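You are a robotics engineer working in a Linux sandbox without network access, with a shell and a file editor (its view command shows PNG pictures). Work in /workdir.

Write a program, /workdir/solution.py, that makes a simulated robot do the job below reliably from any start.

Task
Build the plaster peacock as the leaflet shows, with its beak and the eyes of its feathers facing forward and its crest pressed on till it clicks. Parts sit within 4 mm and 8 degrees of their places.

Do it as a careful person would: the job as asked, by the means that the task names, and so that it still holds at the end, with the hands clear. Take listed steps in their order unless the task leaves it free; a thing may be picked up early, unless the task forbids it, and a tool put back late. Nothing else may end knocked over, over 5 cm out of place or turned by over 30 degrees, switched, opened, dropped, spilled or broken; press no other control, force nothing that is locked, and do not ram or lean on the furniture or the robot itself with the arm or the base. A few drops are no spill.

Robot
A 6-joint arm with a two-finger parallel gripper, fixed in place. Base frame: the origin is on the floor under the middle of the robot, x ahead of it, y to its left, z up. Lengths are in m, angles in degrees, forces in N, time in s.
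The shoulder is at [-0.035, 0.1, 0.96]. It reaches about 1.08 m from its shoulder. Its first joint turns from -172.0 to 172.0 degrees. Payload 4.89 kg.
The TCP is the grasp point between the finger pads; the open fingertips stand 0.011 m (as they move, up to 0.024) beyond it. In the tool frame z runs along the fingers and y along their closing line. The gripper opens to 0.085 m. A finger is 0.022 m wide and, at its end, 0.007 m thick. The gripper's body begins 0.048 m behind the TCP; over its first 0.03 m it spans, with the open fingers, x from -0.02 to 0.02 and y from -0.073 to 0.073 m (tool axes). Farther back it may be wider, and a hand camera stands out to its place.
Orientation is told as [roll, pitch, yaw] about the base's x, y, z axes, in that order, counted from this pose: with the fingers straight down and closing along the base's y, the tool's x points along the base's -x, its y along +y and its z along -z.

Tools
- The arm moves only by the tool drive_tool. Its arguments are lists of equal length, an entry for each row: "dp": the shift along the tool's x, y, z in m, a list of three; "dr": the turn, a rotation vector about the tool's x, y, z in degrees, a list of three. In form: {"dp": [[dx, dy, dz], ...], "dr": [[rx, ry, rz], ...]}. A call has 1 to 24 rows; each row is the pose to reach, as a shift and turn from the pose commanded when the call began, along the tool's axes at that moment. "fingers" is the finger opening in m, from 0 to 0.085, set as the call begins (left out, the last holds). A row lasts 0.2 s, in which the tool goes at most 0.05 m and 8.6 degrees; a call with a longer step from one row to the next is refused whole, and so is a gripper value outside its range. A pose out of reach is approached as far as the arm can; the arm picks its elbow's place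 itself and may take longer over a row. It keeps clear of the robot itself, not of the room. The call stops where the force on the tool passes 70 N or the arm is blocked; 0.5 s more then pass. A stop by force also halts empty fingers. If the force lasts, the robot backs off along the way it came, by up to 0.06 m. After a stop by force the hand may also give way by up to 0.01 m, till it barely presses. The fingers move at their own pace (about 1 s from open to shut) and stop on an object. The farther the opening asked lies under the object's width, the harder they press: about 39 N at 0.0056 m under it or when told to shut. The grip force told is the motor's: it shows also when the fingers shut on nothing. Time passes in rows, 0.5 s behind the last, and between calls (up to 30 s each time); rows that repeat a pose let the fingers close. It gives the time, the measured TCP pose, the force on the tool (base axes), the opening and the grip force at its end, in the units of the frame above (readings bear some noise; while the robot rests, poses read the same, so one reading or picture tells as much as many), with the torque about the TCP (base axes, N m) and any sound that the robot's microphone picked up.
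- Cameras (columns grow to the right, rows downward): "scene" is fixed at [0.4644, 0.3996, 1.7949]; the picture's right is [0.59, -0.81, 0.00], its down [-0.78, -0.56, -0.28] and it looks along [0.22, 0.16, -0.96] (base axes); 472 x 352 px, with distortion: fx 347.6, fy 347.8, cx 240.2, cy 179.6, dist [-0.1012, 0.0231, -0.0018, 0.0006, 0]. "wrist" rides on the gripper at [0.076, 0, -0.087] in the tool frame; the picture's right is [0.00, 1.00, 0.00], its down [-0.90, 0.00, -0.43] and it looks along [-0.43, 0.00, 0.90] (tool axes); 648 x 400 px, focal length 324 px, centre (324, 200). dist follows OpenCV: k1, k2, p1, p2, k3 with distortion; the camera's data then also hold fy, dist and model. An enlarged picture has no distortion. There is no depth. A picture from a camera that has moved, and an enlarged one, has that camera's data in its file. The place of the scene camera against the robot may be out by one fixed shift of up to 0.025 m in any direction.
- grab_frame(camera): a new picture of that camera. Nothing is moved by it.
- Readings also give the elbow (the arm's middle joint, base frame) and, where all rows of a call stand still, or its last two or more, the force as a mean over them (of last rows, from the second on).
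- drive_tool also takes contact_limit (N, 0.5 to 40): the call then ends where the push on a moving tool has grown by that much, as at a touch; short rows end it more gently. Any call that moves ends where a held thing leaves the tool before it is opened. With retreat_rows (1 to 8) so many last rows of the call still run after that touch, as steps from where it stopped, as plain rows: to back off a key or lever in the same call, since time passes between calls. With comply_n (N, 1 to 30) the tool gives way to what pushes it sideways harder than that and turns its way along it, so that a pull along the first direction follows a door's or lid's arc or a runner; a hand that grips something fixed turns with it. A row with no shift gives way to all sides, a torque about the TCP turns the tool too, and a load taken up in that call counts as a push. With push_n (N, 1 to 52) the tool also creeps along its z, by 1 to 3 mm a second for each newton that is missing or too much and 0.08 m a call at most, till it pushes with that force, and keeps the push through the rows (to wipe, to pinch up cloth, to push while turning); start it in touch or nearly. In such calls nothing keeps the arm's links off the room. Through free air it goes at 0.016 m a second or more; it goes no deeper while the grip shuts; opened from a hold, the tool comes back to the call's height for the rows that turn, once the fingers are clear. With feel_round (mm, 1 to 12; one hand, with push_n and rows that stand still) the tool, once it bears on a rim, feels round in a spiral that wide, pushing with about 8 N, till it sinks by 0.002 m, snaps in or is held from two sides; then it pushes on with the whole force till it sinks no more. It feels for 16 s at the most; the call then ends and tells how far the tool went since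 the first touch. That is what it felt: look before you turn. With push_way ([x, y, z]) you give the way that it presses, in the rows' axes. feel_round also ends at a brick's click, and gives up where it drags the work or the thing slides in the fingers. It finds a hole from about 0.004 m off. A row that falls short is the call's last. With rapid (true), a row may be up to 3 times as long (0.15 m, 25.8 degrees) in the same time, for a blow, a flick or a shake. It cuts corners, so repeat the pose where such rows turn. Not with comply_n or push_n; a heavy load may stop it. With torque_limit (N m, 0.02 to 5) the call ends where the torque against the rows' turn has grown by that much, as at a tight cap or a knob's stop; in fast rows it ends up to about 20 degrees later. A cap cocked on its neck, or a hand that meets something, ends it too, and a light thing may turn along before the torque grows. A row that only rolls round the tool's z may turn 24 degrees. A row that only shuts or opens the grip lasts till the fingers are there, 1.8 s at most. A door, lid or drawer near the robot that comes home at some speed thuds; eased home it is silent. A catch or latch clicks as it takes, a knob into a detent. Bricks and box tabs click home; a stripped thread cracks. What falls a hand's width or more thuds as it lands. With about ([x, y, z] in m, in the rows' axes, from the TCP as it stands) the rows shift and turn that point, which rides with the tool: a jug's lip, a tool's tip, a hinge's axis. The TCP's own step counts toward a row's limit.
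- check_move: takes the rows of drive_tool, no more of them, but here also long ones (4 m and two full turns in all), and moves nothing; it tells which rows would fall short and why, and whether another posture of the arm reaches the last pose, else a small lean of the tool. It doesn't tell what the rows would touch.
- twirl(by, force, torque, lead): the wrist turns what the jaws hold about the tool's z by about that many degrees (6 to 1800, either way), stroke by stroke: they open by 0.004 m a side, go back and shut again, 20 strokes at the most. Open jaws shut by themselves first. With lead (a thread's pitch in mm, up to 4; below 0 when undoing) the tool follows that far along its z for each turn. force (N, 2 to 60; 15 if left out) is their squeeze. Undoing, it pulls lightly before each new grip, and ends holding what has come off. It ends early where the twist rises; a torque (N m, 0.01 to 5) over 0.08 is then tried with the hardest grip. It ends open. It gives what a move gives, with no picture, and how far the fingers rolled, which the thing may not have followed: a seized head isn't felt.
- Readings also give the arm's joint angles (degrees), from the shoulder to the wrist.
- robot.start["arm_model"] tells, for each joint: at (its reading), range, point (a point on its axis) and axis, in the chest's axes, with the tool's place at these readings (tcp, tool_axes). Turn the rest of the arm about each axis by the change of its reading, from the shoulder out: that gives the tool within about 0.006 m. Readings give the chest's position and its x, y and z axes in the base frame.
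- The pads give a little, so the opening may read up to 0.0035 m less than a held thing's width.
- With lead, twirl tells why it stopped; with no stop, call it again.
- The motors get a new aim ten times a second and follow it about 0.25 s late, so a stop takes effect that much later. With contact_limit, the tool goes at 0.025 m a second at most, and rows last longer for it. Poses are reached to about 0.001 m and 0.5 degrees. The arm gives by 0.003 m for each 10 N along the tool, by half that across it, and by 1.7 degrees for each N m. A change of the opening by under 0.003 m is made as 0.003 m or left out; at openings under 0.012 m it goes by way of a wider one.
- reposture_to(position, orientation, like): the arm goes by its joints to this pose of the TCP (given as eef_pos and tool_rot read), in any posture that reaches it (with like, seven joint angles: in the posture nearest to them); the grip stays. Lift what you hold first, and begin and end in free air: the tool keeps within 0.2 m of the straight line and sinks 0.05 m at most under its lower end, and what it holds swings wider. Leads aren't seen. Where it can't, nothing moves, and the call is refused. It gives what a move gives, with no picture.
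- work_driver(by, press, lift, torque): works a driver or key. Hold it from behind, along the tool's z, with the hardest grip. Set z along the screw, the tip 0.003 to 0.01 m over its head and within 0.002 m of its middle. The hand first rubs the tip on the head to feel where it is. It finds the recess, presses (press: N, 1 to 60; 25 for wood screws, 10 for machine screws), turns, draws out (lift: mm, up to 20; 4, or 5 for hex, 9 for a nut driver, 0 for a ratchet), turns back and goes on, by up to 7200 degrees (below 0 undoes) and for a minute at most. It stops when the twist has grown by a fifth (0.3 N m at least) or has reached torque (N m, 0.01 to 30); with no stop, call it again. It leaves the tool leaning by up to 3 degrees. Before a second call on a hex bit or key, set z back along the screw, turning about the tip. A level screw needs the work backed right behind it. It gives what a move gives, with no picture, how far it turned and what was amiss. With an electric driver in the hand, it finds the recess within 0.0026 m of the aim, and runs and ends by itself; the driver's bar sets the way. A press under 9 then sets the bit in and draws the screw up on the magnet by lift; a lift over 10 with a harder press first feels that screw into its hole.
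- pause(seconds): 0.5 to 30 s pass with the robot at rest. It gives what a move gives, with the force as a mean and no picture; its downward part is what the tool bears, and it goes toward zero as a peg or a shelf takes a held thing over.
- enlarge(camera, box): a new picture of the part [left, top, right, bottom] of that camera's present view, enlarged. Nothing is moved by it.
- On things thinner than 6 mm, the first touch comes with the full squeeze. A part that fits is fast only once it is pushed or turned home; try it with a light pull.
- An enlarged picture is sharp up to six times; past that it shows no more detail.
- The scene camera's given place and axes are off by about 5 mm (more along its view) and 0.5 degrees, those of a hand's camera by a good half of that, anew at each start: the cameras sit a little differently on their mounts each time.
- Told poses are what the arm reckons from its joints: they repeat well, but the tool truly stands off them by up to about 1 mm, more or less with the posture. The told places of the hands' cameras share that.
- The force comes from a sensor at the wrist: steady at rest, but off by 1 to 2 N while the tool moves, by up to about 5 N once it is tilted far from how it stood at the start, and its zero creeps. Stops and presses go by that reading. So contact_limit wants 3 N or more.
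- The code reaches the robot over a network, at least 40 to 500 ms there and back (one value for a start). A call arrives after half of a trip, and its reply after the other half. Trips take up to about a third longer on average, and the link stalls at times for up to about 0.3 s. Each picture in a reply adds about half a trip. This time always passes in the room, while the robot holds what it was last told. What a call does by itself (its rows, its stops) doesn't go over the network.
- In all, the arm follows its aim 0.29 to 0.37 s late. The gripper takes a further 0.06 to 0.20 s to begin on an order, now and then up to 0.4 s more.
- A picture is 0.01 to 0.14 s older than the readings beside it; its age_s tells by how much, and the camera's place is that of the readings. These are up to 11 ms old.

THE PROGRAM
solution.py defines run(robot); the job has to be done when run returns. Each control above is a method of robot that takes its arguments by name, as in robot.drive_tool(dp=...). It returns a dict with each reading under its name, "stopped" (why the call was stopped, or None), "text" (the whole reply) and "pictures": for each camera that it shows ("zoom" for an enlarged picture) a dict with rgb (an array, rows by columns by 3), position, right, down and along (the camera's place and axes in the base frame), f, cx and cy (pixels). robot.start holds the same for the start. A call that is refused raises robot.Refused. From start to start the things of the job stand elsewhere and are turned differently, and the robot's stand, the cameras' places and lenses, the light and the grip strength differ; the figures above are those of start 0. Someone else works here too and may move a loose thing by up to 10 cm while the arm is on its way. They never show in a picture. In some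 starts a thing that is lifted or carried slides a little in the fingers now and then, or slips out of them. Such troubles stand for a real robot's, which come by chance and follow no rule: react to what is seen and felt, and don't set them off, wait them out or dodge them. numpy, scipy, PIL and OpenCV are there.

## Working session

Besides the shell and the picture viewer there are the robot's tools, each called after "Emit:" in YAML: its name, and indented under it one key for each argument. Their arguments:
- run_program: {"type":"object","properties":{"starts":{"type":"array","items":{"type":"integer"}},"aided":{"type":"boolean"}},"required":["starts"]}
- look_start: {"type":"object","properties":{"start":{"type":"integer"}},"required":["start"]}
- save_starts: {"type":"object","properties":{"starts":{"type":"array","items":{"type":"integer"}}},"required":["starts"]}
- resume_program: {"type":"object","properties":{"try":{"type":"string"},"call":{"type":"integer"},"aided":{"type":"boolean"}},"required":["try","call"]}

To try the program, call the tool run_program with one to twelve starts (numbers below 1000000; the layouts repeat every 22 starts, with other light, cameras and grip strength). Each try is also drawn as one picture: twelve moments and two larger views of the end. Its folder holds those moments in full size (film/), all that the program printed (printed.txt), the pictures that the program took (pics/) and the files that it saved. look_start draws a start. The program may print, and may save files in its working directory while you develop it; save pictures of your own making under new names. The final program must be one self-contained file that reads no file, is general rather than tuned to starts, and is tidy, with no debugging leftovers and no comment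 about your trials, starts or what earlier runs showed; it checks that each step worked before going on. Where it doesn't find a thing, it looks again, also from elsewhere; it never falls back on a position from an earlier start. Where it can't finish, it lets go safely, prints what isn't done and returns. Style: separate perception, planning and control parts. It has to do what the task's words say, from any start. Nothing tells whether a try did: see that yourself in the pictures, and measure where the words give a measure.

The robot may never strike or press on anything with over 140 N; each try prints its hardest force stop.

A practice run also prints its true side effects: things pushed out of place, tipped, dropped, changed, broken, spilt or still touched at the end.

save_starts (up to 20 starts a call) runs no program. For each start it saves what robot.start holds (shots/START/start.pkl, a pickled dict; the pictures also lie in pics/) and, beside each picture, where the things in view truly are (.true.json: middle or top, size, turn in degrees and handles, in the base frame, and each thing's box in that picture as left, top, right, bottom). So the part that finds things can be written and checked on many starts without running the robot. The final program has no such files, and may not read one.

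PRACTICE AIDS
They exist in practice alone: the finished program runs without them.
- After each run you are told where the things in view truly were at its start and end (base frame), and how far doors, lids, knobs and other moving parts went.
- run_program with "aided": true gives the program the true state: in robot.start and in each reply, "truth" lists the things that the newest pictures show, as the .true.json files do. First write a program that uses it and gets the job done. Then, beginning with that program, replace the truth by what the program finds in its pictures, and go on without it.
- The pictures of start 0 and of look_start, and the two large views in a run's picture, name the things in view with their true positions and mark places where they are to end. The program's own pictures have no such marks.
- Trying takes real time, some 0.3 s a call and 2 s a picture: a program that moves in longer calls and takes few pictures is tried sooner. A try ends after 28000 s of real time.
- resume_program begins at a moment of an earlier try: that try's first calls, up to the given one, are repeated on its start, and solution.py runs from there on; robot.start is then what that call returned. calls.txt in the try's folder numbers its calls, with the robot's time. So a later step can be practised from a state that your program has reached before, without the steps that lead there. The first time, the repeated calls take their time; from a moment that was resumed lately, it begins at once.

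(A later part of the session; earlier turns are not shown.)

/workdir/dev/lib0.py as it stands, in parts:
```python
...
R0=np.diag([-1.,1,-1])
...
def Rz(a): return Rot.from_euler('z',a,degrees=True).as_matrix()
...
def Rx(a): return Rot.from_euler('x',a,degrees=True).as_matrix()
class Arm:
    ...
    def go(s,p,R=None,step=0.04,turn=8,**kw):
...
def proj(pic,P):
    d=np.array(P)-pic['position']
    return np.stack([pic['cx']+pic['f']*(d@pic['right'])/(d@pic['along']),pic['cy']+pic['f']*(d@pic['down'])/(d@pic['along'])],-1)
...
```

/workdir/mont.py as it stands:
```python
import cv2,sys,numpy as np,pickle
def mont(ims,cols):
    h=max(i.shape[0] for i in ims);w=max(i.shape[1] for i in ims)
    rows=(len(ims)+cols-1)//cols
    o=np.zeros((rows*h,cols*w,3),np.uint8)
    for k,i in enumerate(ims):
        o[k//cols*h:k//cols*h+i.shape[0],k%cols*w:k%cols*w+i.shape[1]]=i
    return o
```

View /workdir/s_plinth.png

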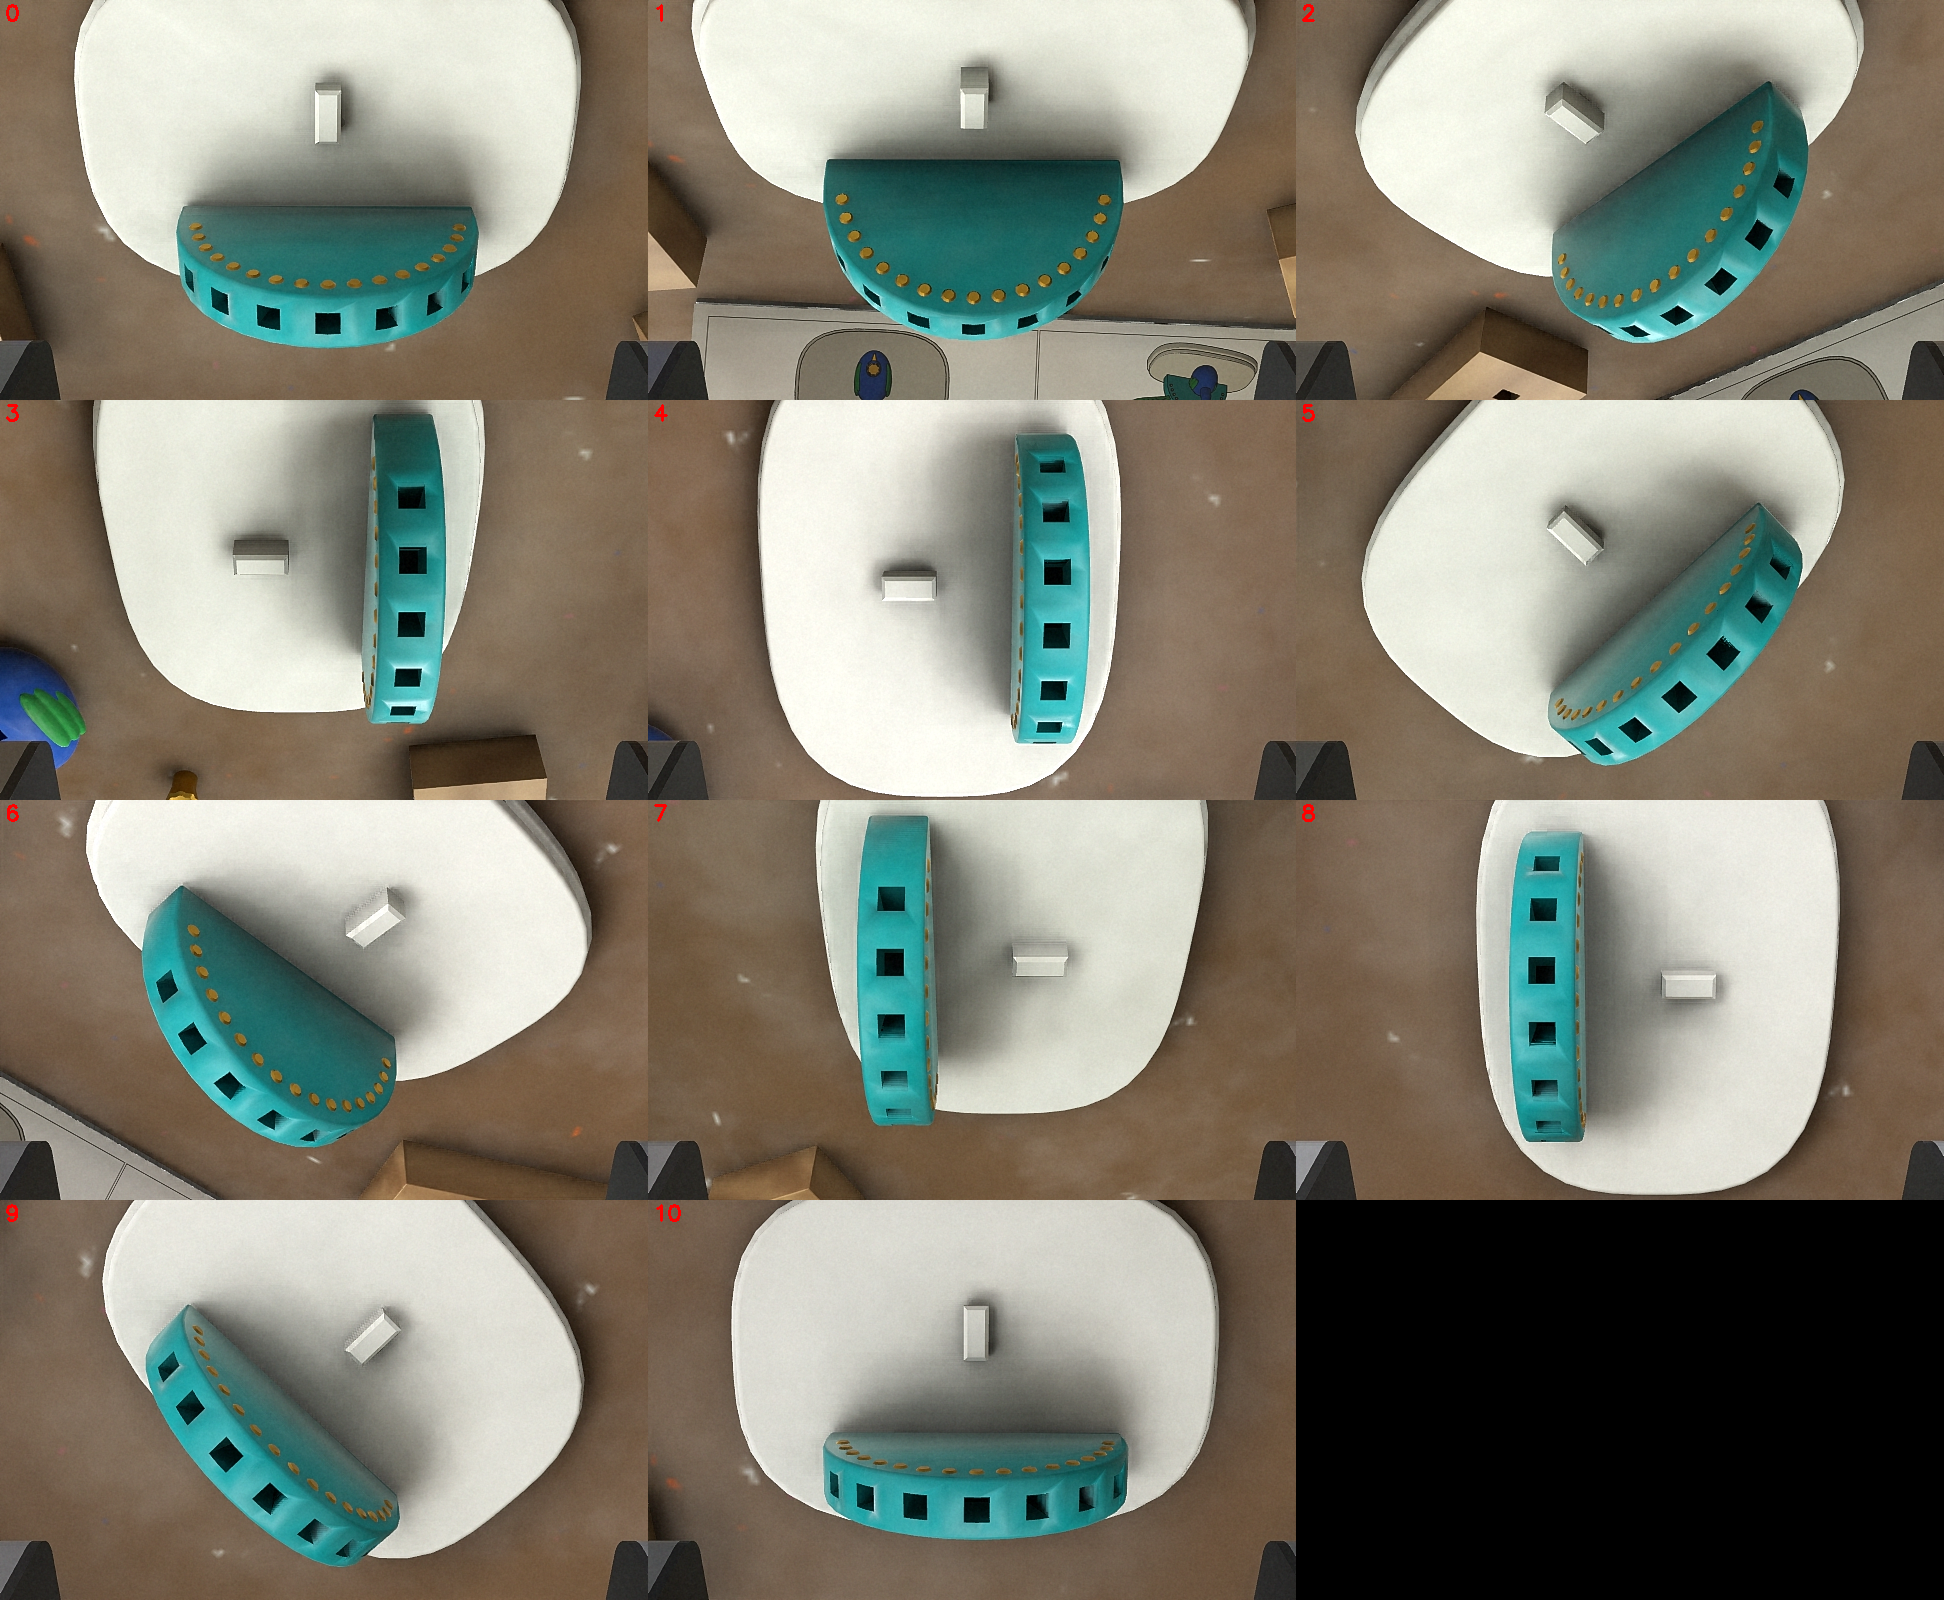

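View /workdir/s_body.png

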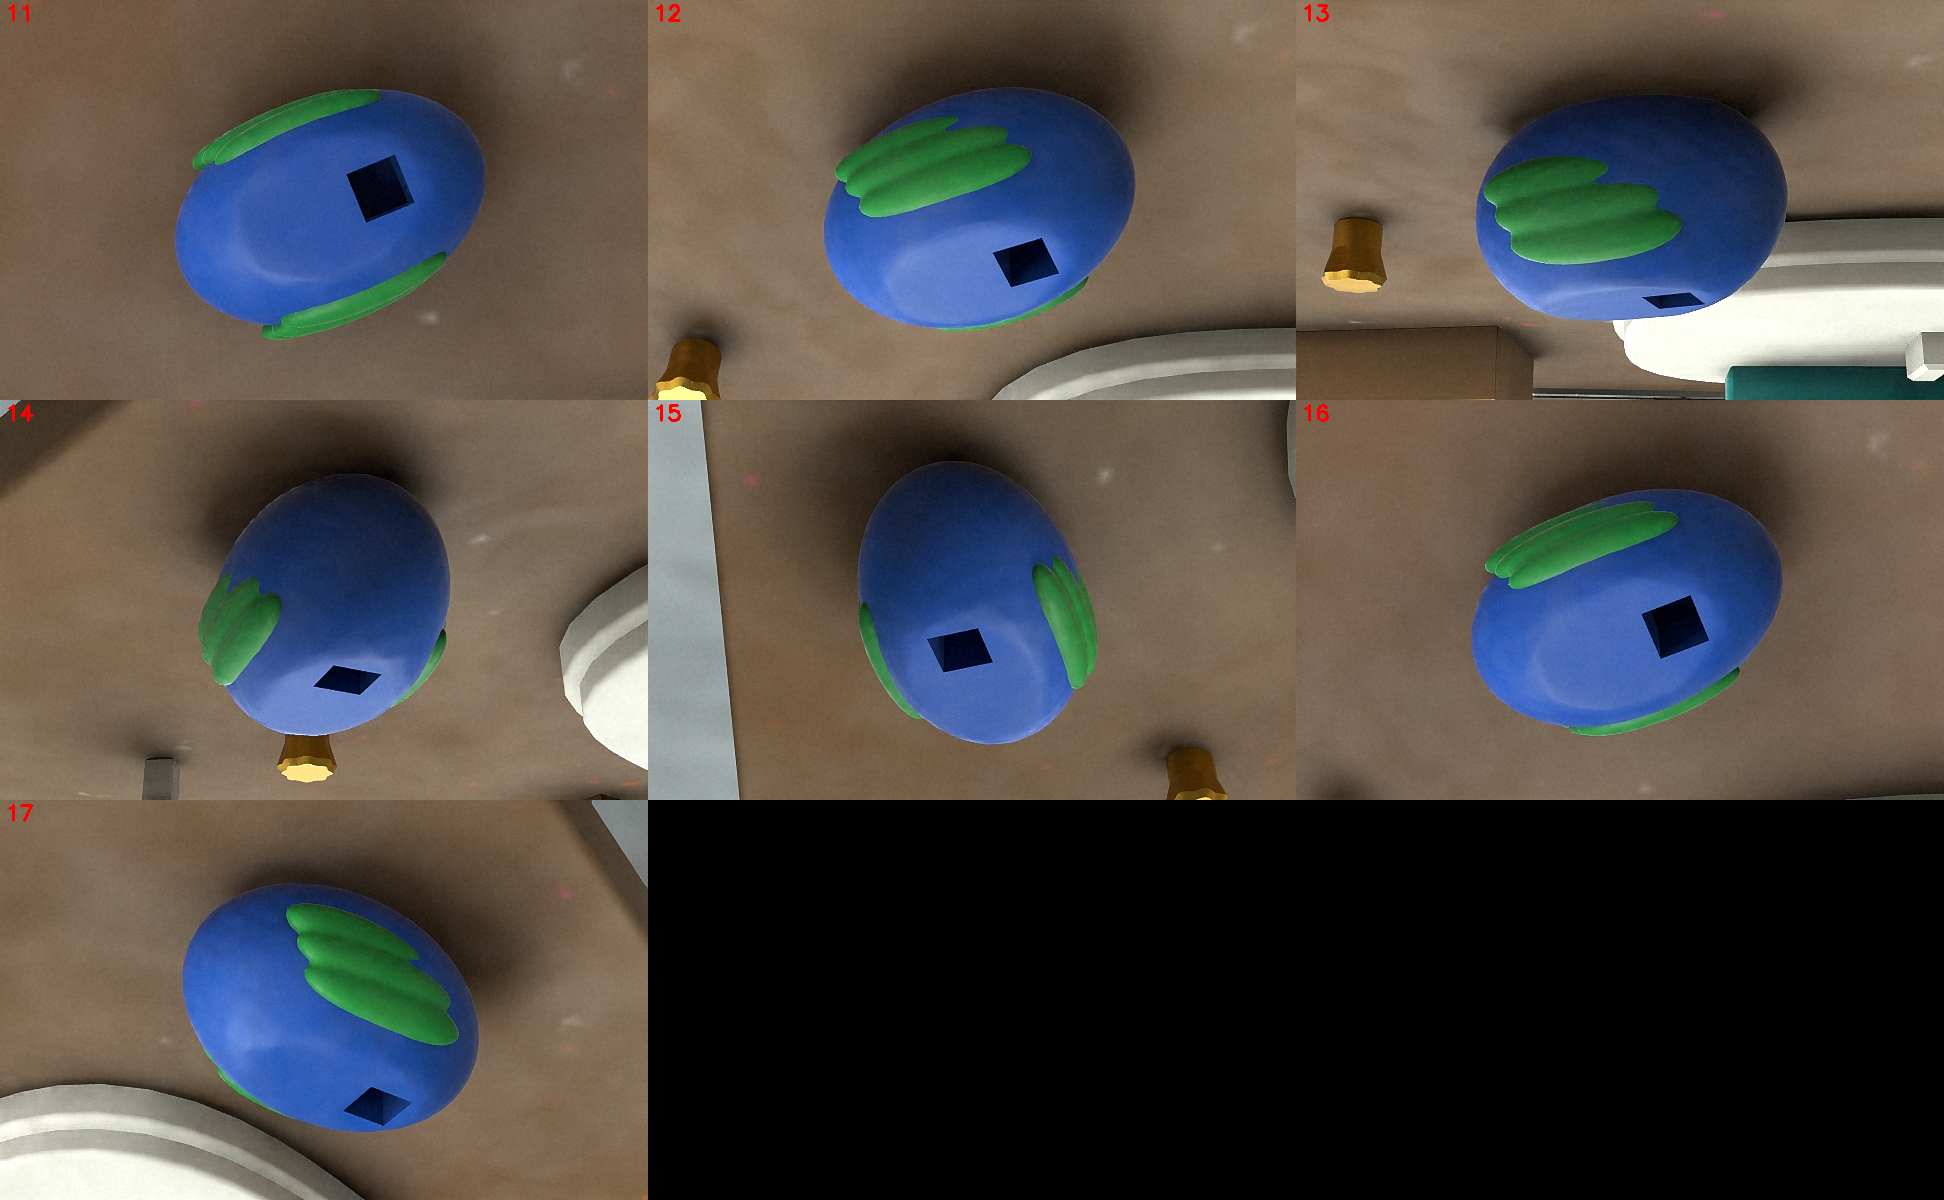

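View /workdir/s_neck.png

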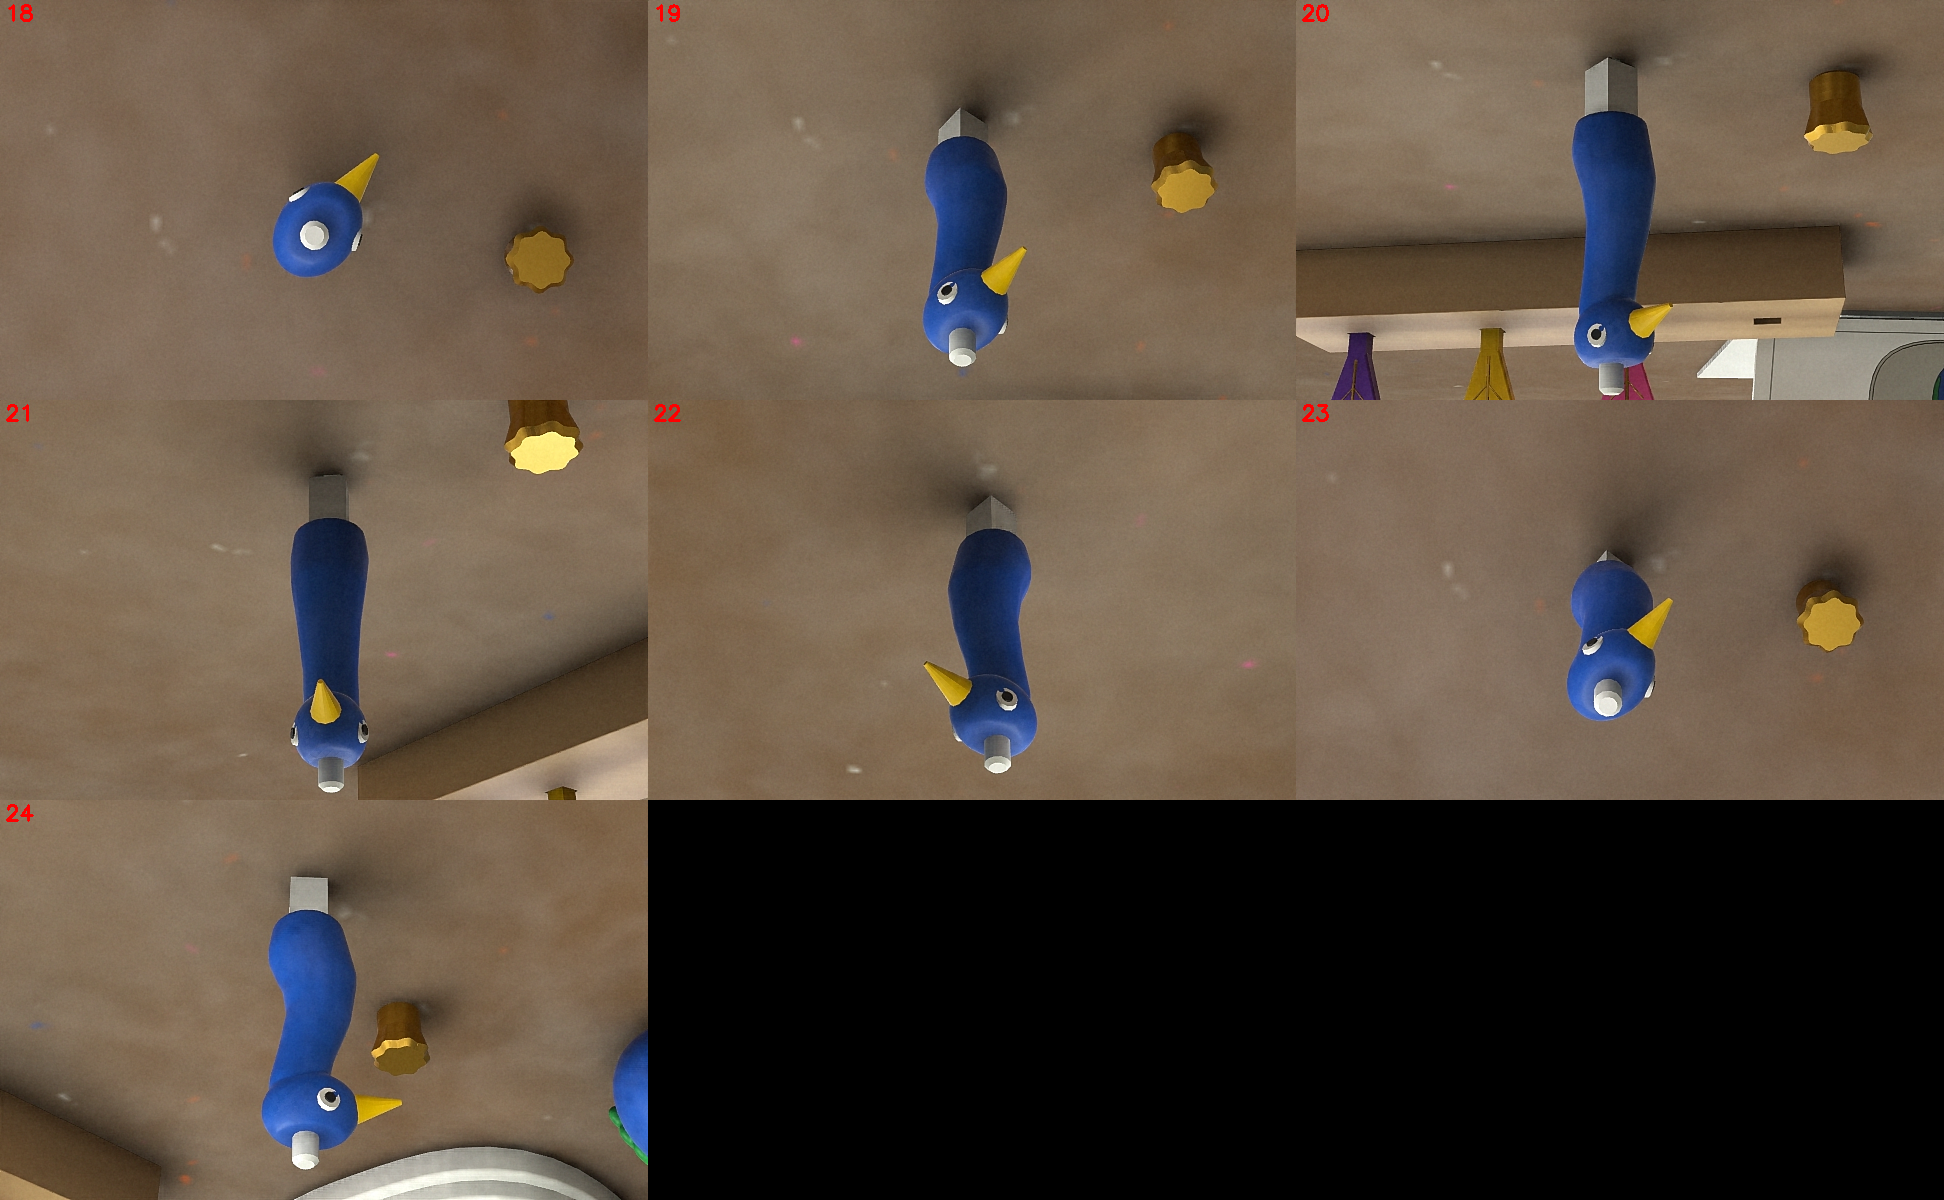

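```bash
cd /workdir; python3 -c "
from mont import *
T,log=pickle.load(open('runs/005_start3/survey.pkl','rb'))
ims=[l[3]['rgb'][:,:,::-1] for l in log if l[0]=='feather']
c=[cv2.resize(l[3]['rgb'][110:290,234:414,::-1],None,fx=1.54,fy=1.54,interpolation=cv2.INTER_CUBIC) for l in log if l[0]=='crest']
a=mont(ims,3);b=mont(c,7)
cv2.imwrite('m0.png',np.vstack([a[:,:b.shape[1]],b]))
"
```

```text
(no output)
```

View /workdir/m0.png

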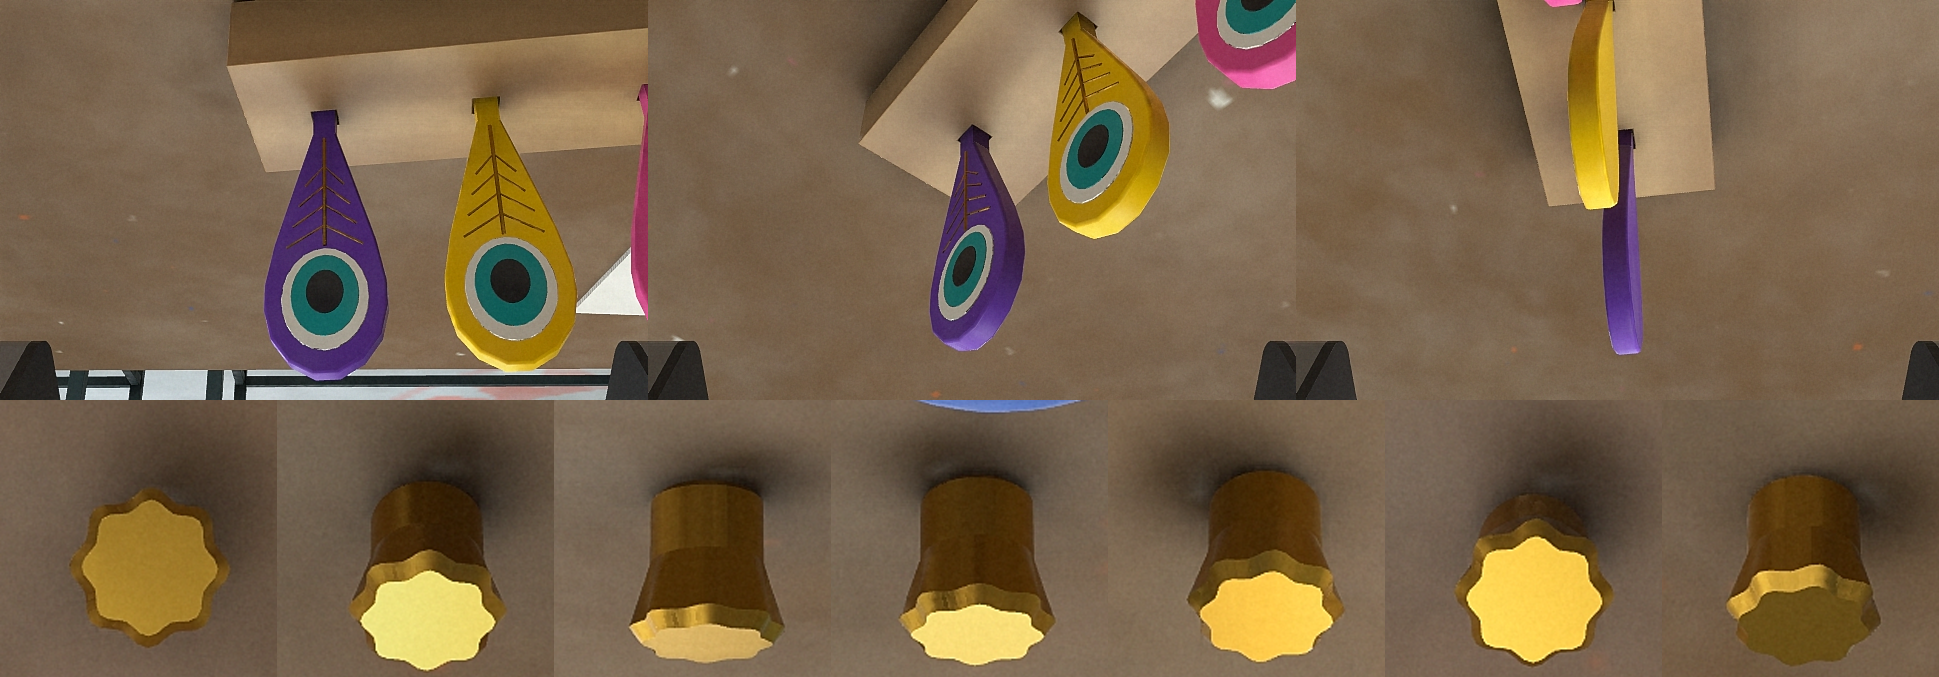

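```bash
cd /workdir; cat > dev/meas1.py <<'E'
import sys; sys.path.insert(0,'dev')
from lib0 import *
from scipy.optimize import least_squares
np.set_printoptions(precision=4,suppress=True,linewidth=150)
T,log=pickle.load(open('runs/005_start3/survey.pkl','rb'))
def cam(i,cal):
    n,p,r,z=log[i]
    R=np.array([z['right'],z['down'],z['along']]).T
    u,s,vt=np.linalg.svd(R);R=u@vt
    return z['position']+R@cal[:3],R@Rot.from_rotvec(cal[3:6]).as_matrix(),z['f']*(1+cal[6]),z['cx'],z['cy']
def pr(c,P):
    d=(np.array(P)-c[0])@c[1]
    return np.stack([c[3]-.5+c[2]*d[...,0]/d[...,2],c[4]-.5+c[2]*d[...,1]/d[...,2]],-1)
def blobs(mask,lo,hi):
    n,l,st,c=cv2.connectedComponentsWithStats(mask.astype(np.uint8))
    return [(c[k],st[k],l==k) for k in range(1,n) if lo<st[k,4]<hi]
dots={};holes={}
for i in range(11):
    im=log[i][3]['rgb'].astype(float)
    r,g,b=im[...,0],im[...,1],im[...,2]
    teal=(g>1.5*r)&(b>1.4*r)&(g>30)
    bl=max(blobs(teal,100,1e9),key=lambda x:x[1][4])[2]
    hull=np.zeros(bl.shape,np.uint8);cv2.fillConvexPoly(hull,cv2.convexHull(np.argwhere(bl)[:,::-1].astype(np.int32)),1)
    hull=cv2.erode(hull,np.ones((3,3)))>0
    dots[i]=np.array([x[0] for x in blobs(hull&(r>1.25*b),25,300)])
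    holes[i]=blobs(hull&(g<35)&(r<b+5),100,3000)
    print(i,len(dots[i]),len(holes[i]),log[i][3]['f'],log[i][3]['cx'],log[i][3]['cy'])
def frame(x): return np.array([x[0],x[1],0]),Rz(x[2])
def dotpts(x):
    a=np.radians(np.arange(-8,9)*x[6]);o,R=frame(x)
    return o+np.c_[x[3]*np.sin(a),0*a+x[5],x[4]+x[3]*np.cos(a)]@R.T
def holepts(x):
    a=np.radians(np.arange(-3,4)*x[9]);o,R=frame(x)
    return o+np.c_[x[7]*np.sin(a),0*a,x[8]+x[7]*np.cos(a)]@R.T
x0=np.r_[0.46+0.033,0.601+.033,-45,0.058,0.77,-0.011,10,0.066,0.77,20,np.zeros(7)]
def res(x,mm=None):
    out=[]
    for i in range(11):
        c=cam(i,np.r_[x[10:16],0])
        if i in(0,1,2,5,6):
            d=dots[i][:,None]-pr(c,dotpts(x))[None]; k=np.linalg.norm(d,axis=2).argmin(1); out.append(d[np.arange(len(k)),k].ravel())
        h=np.array([q[0] for q in holes[i] if q[1][4]>380]).reshape(-1,2)
        d=h[:,None]-pr(c,holepts(x))[None]; k=np.linalg.norm(d,axis=2).argmin(1); out.append(d[np.arange(len(k)),k].ravel()*.5)
    if mm: return out
    return np.concatenate(out)
s=least_squares(res,x0,loss='soft_l1',x_scale='jac');x=s.x
print(x,np.std(s.fun),np.median(abs(s.fun)))
for o in res(x,1): print(o.reshape(-1,2).mean(0) if len(o) else '',o.std() if len(o) else '')
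pickle.dump(x,open('dev/cal3.pkl','wb'))
E
python3 dev/meas1.py
```

```text
0 17 4 797.2 325.2 201.2
1 17 2 797.2 325.2 201.2
2 16 4 797.2 325.2 201.2
3 9 5 797.2 325.2 201.2
4 8 5 797.2 325.2 201.2
5 14 5 797.2 325.2 201.2
6 17 2 797.2 325.2 201.2
7 7 3 797.2 325.2 201.2
8 7 4 797.2 325.2 201.2
9 15 4 797.2 325.2 201.2
10 13 5 797.2 325.2 201.2
[  0.4948   0.6356 -45.2828   0.0669   0.7685  -0.0136  10.004    0.0766   0.7685  19.8009  -0.001   -0.0032  -0.0745  -0.0047   0.0006   0.003
   0.    ] 0.259525094204597 0.15641551767481587
[-0.2889  0.1298] 0.23357306633776193
[-0.1801  0.0091] 0.0946401701531272
[0.036  0.0709] 0.12658320209144025
 
[ 0.2776 -0.111 ] 0.2164940792385392
[ 0.5856 -0.3663] 0.5332193584642633
[0.3022 0.0888] 0.2144832472491844
[-0.3881  0.4852] 0.46895633266669845
[-0.2133 -0.171 ] 0.18007944429463735
[0.1152 0.1077] 0.1557783852603426
[0.1097 0.0125] 0.09812345183629735
 
[ 1.4771 -0.0372] 0.7571440940150609
[0.2965 0.1434] 0.07655334317469453
[ 0.0345 -0.5571] 0.2957881761834926
[-0.5228  0.2687] 0.40554464951271557
```

```bash
cd /workdir; sed -i 's/    return np.concatenate(out)/    return np.concatenate(out+[[(x[7]+x[8]-0.836)*1e4*0,x[12]*1e4]])/' dev/meas1.py; cat >> dev/meas1.py <<'E'
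cal=np.r_[x[10:16],0]
def ortho(i,o,ex,ey,xr,yr,ppm=8000):
    """rectify picture i on a plane; x to the right, y up"""
    c=cam(i,cal)
    xs=np.arange(xr[0],xr[1],1/ppm);ys=np.arange(yr[1],yr[0],-1/ppm)
    P=np.array(o)+xs[None,:,None]*np.array(ex)+ys[:,None,None]*np.array(ey)
    uv=pr(c,P).astype(np.float32)
    return cv2.remap(log[i][3]['rgb'][:,:,::-1],uv[...,0],uv[...,1],cv2.INTER_CUBIC)
def grid(im,xr,yr,ppm=8000,step=0.005):
    im=im.copy()
    for v in np.arange(np.ceil(xr[0]/step),xr[1]/step):
        u=int(round((v*step-xr[0])*ppm)); im[::3,min(u,im.shape[1]-1)]=(255,255,0) if v else (0,0,255)
        if v%2==0: cv2.putText(im,'%d'%round(v*step*1000),(u+1,10),0,.35,(255,255,255))
    for v in np.arange(np.ceil(yr[0]/step),yr[1]/step):
        u=int(round((yr[1]-v*step)*ppm)); im[min(u,im.shape[0]-1),::3]=(255,255,0) if v else (0,0,255)
        if v%2==0: cv2.putText(im,'%d'%round(v*step*1000),(0,u-1),0,.35,(255,255,255))
    return im
E
python3 dev/meas1.py | sed -n 12,14p
```

```text
[  0.4902   0.6306 -45.3253   0.0535   0.7745  -0.0109  10.0076   0.062    0.7738  19.5857  -0.0004  -0.0023  -0.      -0.0047  -0.0013   0.0035
   0.    ] 0.3171415499006401 0.1941411600329559
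[-0.5094  0.2205] 0.392251953109782
```

```bash
cd /workdir; cat > dev/meas2.py <<'E'
import io,contextlib
with contextlib.redirect_stdout(io.StringIO()): exec(open('dev/meas1.py').read())
sys.path.insert(0,'.')
from mont import mont
o,R=frame(x); ex,ey,ez=R.T
ims=[]
# each socket from the best view
for k,i in ((-3,3),(-2,3),(-1,4),(0,10),(1,8),(2,7),(3,7)):
    a=np.radians(k*19.6); n=np.sin(a)*ex+np.cos(a)*ez; t=np.cos(a)*ex-np.sin(a)*ez
    ims.append(grid(ortho(i,o+ez*x[8]+n*x[7],t,ey,(-.012,.012),(-.013,.013),11000),(-.012,.012),(-.013,.013),11000))
top=mont(ims,7)
ims=[grid(ortho(1,o+ey*-.011+ez*.774,ex,ez,(-.07,.07),(-.02,.068),6000),(-.07,.07),(-.02,.068),6000)]
for i,z in ((10,.779),(4,.779)):
    ims.append(grid(ortho(i,o+ez*z,ex,ey,(-.015,.015),(-.075,-.04),14000),(-.015,.015),(-.075,-.04),14000))
b=np.zeros((528,top.shape[1],3),np.uint8);u=0
for m in ims: b[:m.shape[0],u:u+m.shape[1]]=m[:528];u+=m.shape[1]
cv2.imwrite('m0.png',np.vstack([top,b]))
E
python3 dev/meas2.py
```

```text
(no output)
```

View /workdir/m0.png

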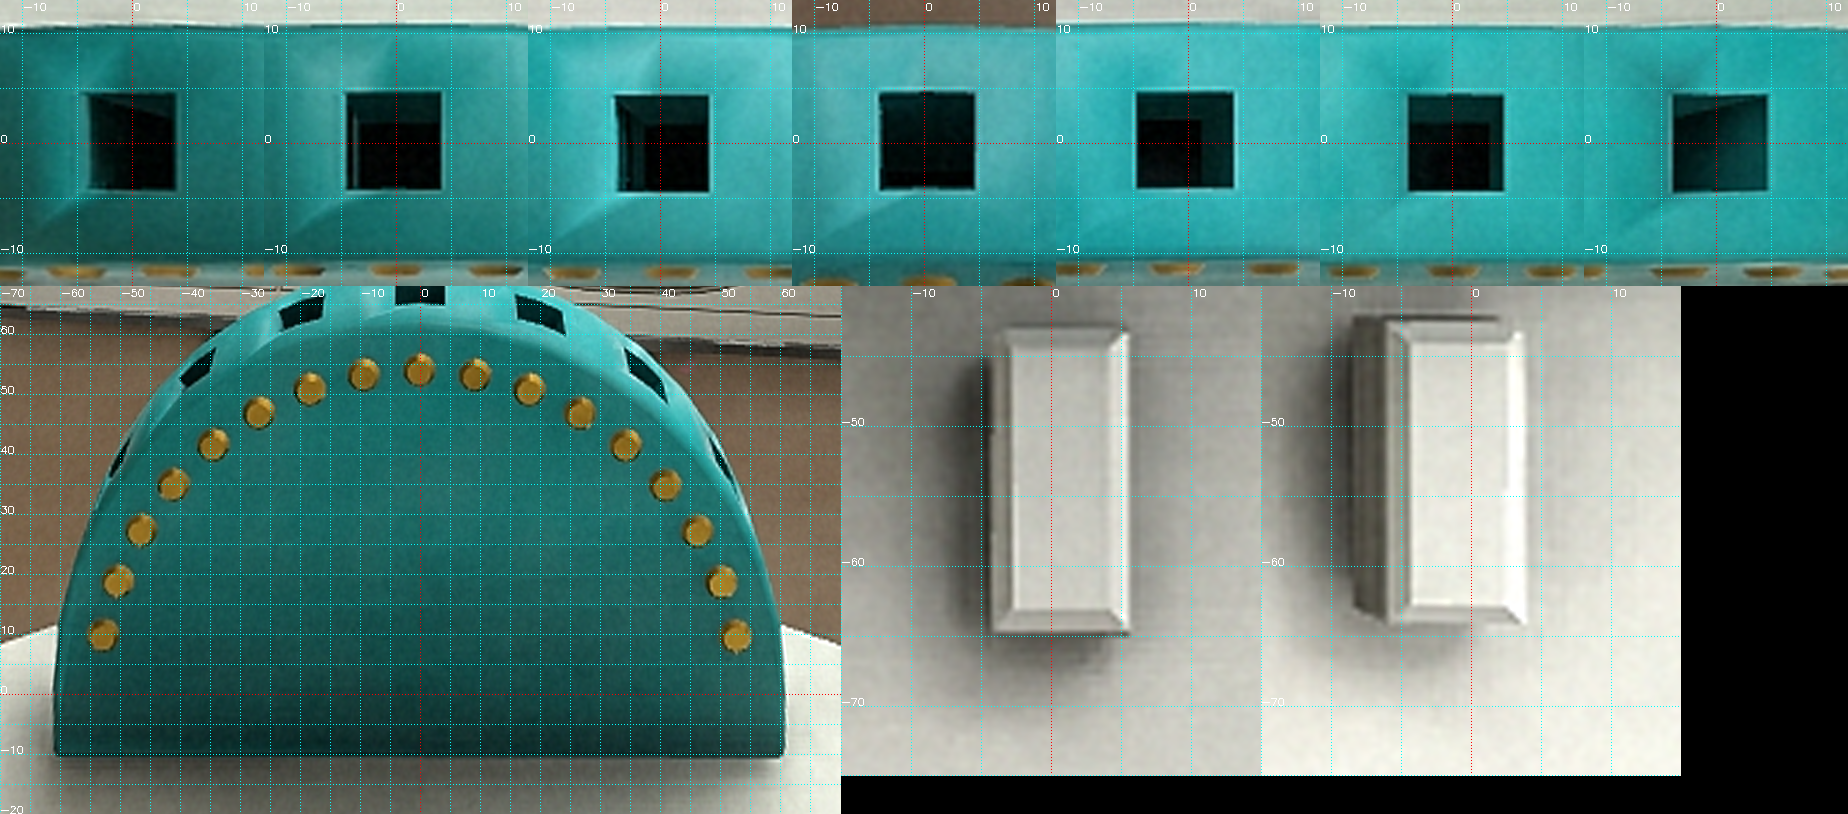

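```bash
cd /workdir; cat > dev/meas3.py <<'E'
import io,contextlib
with contextlib.redirect_stdout(io.StringIO()): exec(open('dev/meas1.py').read())
sys.path.insert(0,'.')
from mont import mont
def tri(obs):
    A=np.zeros((3,3));b=np.zeros(3)
    for i,uv in obs:
        c=cam(i,cal);d=c[1]@[(uv[0]+.5-c[3])/c[2],(uv[1]+.5-c[4])/c[2],1];d/=np.linalg.norm(d)
        M=np.eye(3)-np.outer(d,d);A+=M;b+=M@c[0]
    P=np.linalg.solve(A,b)
    return P,np.array([pr(cam(i,cal),P)-uv for i,uv in obs]).round(1).tolist()
def m(i,u,v,first):
    k=i-first; return (i,np.array([u-k%3*648,v-k//3*400],float))
if __name__=='__main__':
  print('pin top',tri([m(18,314,235,18),m(19,962,358,18),m(21,331,789,18),m(22,997,766,18),m(23,1607,705,18),m(24,305,1162,18)]))
  print('beak tip',tri([m(18,377,154,18),m(19,1025,248,18),m(21,320,681,18),m(22,925,662,18),m(23,1670,599,18),m(24,402,1102,18)]))
  for c in ([m(11,347,175,11),m(12,993,253,11),m(16,1642,613,11)],[m(11,395,155,11),m(12,1042,238,11),m(16,1690,596,11)],[m(11,414,202,11),m(12,1059,273,11),m(16,1709,640,11)],[m(11,366,222,11),m(12,1011,287,11),m(16,1660,658,11)]):
    print('body hole',tri(c))
  print('peg',tri([m(0,328,113,0),m(3,261,564,0),m(7,1040,967,0),m(10,976,1333,0),m(1,974,110,0)]))
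  print('eye',tri([(32,np.array([325.,291])),(33,np.array([965-648.,266]))]),tri([(32,np.array([510.,281])),(33,np.array([1094-648.,160]))]))
  cs=[]
  for i in range(25,32):
    im=log[i][3]['rgb'].astype(float)
  print(T)
E
python3 dev/meas3.py
```

```text
pin top (array([0.5785, 0.3772, 0.828 ]), [[-0.0, -1.1], [0.3, 0.9], [-1.0, -1.2], [0.4, -0.8], [-0.4, -0.5], [-1.3, 1.6]])
beak tip (array([0.5564, 0.3749, 0.8111]), [[0.5, -0.7], [0.2, -0.4], [-0.9, 0.1], [-0.2, -0.4], [0.5, -0.4], [-2.2, 0.7]])
body hole (array([0.4282, 0.4307, 0.7829]), [[1.1, -0.9], [-0.7, -0.9], [-0.4, 1.7]])
body hole (array([0.4185, 0.4349, 0.783 ]), [[1.0, -0.2], [-1.1, -0.2], [0.1, 0.3]])
body hole (array([0.4225, 0.4445, 0.7832]), [[1.4, -0.4], [-1.0, -0.3], [-0.4, 0.6]])
body hole (array([0.4324, 0.4403, 0.7831]), [[0.9, -0.5], [-1.0, -0.5], [0.1, 0.9]])
peg (array([0.4521, 0.5929, 0.7731]), [[0.3, 3.2], [-1.3, 0.6], [0.1, -0.6], [1.4, -0.6], [-0.9, -1.5]])
eye (array([0.797 , 0.4351, 0.8427]), [[-0.4, 0.4], [0.1, -0.6]]) (array([0.7519, 0.4718, 0.8436]), [[-4.3, 4.3], [1.3, -6.8]])
{'peacock plinth': {'name': 'peacock plinth', 'centre': [0.46, 0.601, 0.788], 'size': [0.211, 0.156, 0.096], 'yaw': -45.0, 'tilt': 0, 'foot_top_z': [0.74, 0.836]}, 'peacock body': {'name': 'peacock body', 'centre': [0.435, 0.433, 0.761], 'size': [0.05, 0.074, 0.043], 'yaw': -113.0, 'tilt': 0, 'foot_top_z': [0.74, 0.783]}, 'peacock neck': {'name': 'peacock neck', 'centre': [0.572, 0.376, 0.784], 'size': [0.021, 0.033, 0.089], 'yaw': -83.0, 'tilt': 0, 'foot_top_z': [0.74, 0.829]}, 'green tail feather': {'name': 'green tail feather', 'centre': [0.297, 0.863, 0.81], 'size': [0.041, 0.008, 0.12], 'yaw': -20.0, 'tilt': 0, 'foot_top_z': [0.75, 0.87]}, 'yellow tail feather': {'name': 'yellow tail feather', 'centre':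 [0.409, 0.822, 0.81], 'size': [0.041, 0.008, 0.12], 'yaw': -20.0, 'tilt': 0, 'foot_top_z': [0.75, 0.87]}, 'pink tail feather': {'name': 'pink tail feather', 'centre': [0.703, 0.51, 0.81], 'size': [0.041, 0.008, 0.12], 'yaw': -37.0, 'tilt': 0, 'foot_top_z': [0.75, 0.87]}, 'purple tail feather': {'name': 'purple tail feather', 'centre': [0.799, 0.438, 0.81], 'size': [0.041, 0.008, 0.12], 'yaw': -37.0, 'tilt': 0, 'foot_top_z': [0.75, 0.87]}, 'peacock crest': {'name': 'peacock crest', 'centre': [0.54, 0.427, 0.749], 'size': [0.019, 0.019, 0.019], 'yaw': -114.0, 'tilt': 0, 'foot_top_z': [0.74, 0.759]}}
```

```bash
cd /workdir; cat > dev/meas4.py <<'E'
__name__='x'
exec(open('dev/meas3.py').read())
ez=np.array([0,0,1.])
def G(i,o,ex,ey,xr,yr,ppm): return grid(ortho(i,o,ex,ey,xr,yr,ppm),xr,yr,ppm)
ims=[]
Rn=Rz(-84); on=np.array([0.5785,0.3772,0.74])
ims.append(G(24,on,Rn[:,1],ez,(-.027,.018),(-.005,.095),8000))
ims.append(G(21,on,Rn[:,0],ez,(-.015,.015),(-.005,.095),8000))
Rf=Rz(-37); of=np.array([0.797,0.4351,0.75])
ims.append(G(32,of,Rf[:,0],ez,(-.024,.024),(0,.125),6400))
Rb=Rz(-113.2); ob=np.array([0.4254,0.4376,0.74])+.010*Rb[:,1]
a=G(11,ob+ez*.0215,Rb[:,0],Rb[:,1],(-.03,.03),(-.04,.04),6000)
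b=G(13,ob,Rb[:,1],ez,(-.04,.04),(-.004,.049),6000)
col=np.zeros((800,480,3),np.uint8);col[:a.shape[0],:a.shape[1]]=a;col[480:480+b.shape[0],:b.shape[1]]=b[:320,:480]
ims.append(col)
oc=np.array([0.540,0.427,0.74])
a=G(27,oc,Rz(-45)[:,0],ez,(-.013,.013),(-.004,.024),14000);b=G(25,oc+ez*.019,[1,0,0],[0,1,0],(-.013,.013),(-.013,.013),14000)
ims.append(np.vstack([a,b]))
out=np.zeros((801,sum(i.shape[1] for i in ims),3),np.uint8);u=0
for m_ in ims: out[:m_.shape[0],u:u+m_.shape[1]]=m_;u+=m_.shape[1]
cv2.imwrite('m0.png',out)
E
python3 dev/meas4.py
```

```text
(no output)
```

View /workdir/m0.png

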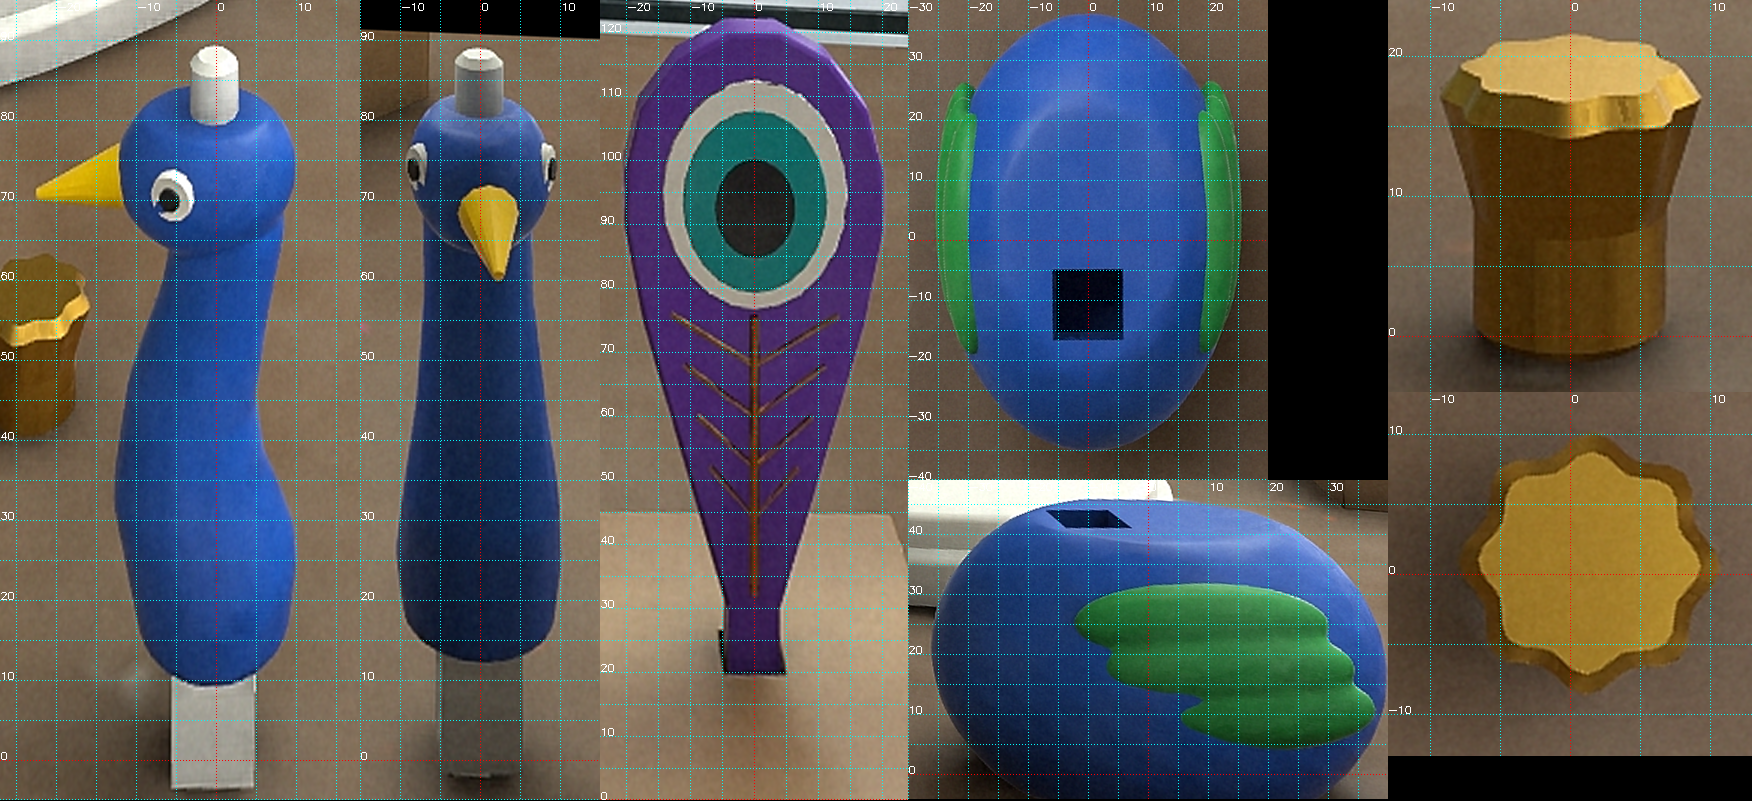

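```bash
cd /workdir; cat dev/lib0.py > solution.py; cat >> solution.py <<'E'
def short(r): return {k:r[k] for k in r if k not in('text','truth','pictures','elbow','chest position','chest axes','joint angles',"joints allow a turn about the tool's z of")}
def run(robot):
    a=Arm(robot)
    log=[]
    def shot(box,cam='wrist'):
        z=robot.enlarge(camera=cam,box=[int(b) for b in box])['pictures']['zoom']; log.append((a.r['eef_pos'],a.r['tool_rot'],z))
    sc=robot.start['pictures']['scene']
    a.go([0.33,0.45,1.05],Rz(45)@R0)
    for f,R in ((0.085,Rz(45)@Rx(75)@R0),(0.02,Rz(45)@Rx(75)@R0),(0.02,Rz(45)@Rx(75)@Rz(90)@R0),(0.085,Rz(45)@Rx(75)@Rz(90)@R0)):
        a.go([0.35,0.47,1.05],R,fingers=f); a.r=robot.pause(seconds=1)
        u,v=proj(sc,a.p-0.08*a.R[:,2]); shot([u-80,v-60,u+80,v+60],'scene')
    a.go([0.35,0.47,1.05],Rz(45)@R0,fingers=0.04)
    # turn the plinth
    fan=np.array([0.4902,0.6306,0.822])
    R=Rz(-45.3)@R0
    a.go(fan+[0,0,0.1],R); print(short(a.go(fan,R)))
    print(short(a.go(fan,R,fingers=0.0)))
    print(short(robot.pause(seconds=0.5)))
    print(short(a.go(fan+[0,0,0.002],R)))
    print(short(a.go(fan+[0,0,0.005],R)))
    c=np.array([0.46,0.601,0.827])
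    for k in range(1,4):
        Q=Rz(20*k); print(short(a.go(c+Q@(fan+[0,0,.005]-c)+np.array([-0.015,0.02,0])*k,Q@R,step=0.01,turn=4)))
    print(short(a.go(a.p-[0,0,0.005])))
    print(short(a.go(a.p,fingers=0.04)))
    a.go(a.p+[0,0,0.15])
    # pull a feather
    R=Rz(-37)@R0; p=np.array([0.703,0.510,0.852])
    a.go(p+[0,0,0.1],R,fingers=0.03); a.go(p); print(short(a.go(p,fingers=0)))
    print(short(a.go(p+[0,0,0.01],step=0.003)))
    print(short(a.go(p+[0,0,0.06],step=0.01)))
    a.r=robot.pause(seconds=0.5)
    shot([0,0,648,400]); shot([270,150,378,217]); shot([270,215,378,282]); shot([270,280,378,347])
    a.go([0.55,0.4,1.0],Rz(-37)@Rx(-70)@R0); a.r=robot.pause(seconds=0.5)
    u,v=proj(sc,a.p+0.07*a.R[:,2]); shot([u-39,v-29,u+39,v+29],'scene')
    a.go([0.55,0.4,1.0],Rz(-37)@Rx(-70)@Rz(180)@R0); a.r=robot.pause(seconds=0.5)
    u,v=proj(sc,a.p+0.07*a.R[:,2]); shot([u-39,v-29,u+39,v+29],'scene')
    pickle.dump(log,open('log.pkl','wb'))
E
```

```text
(no output)
```

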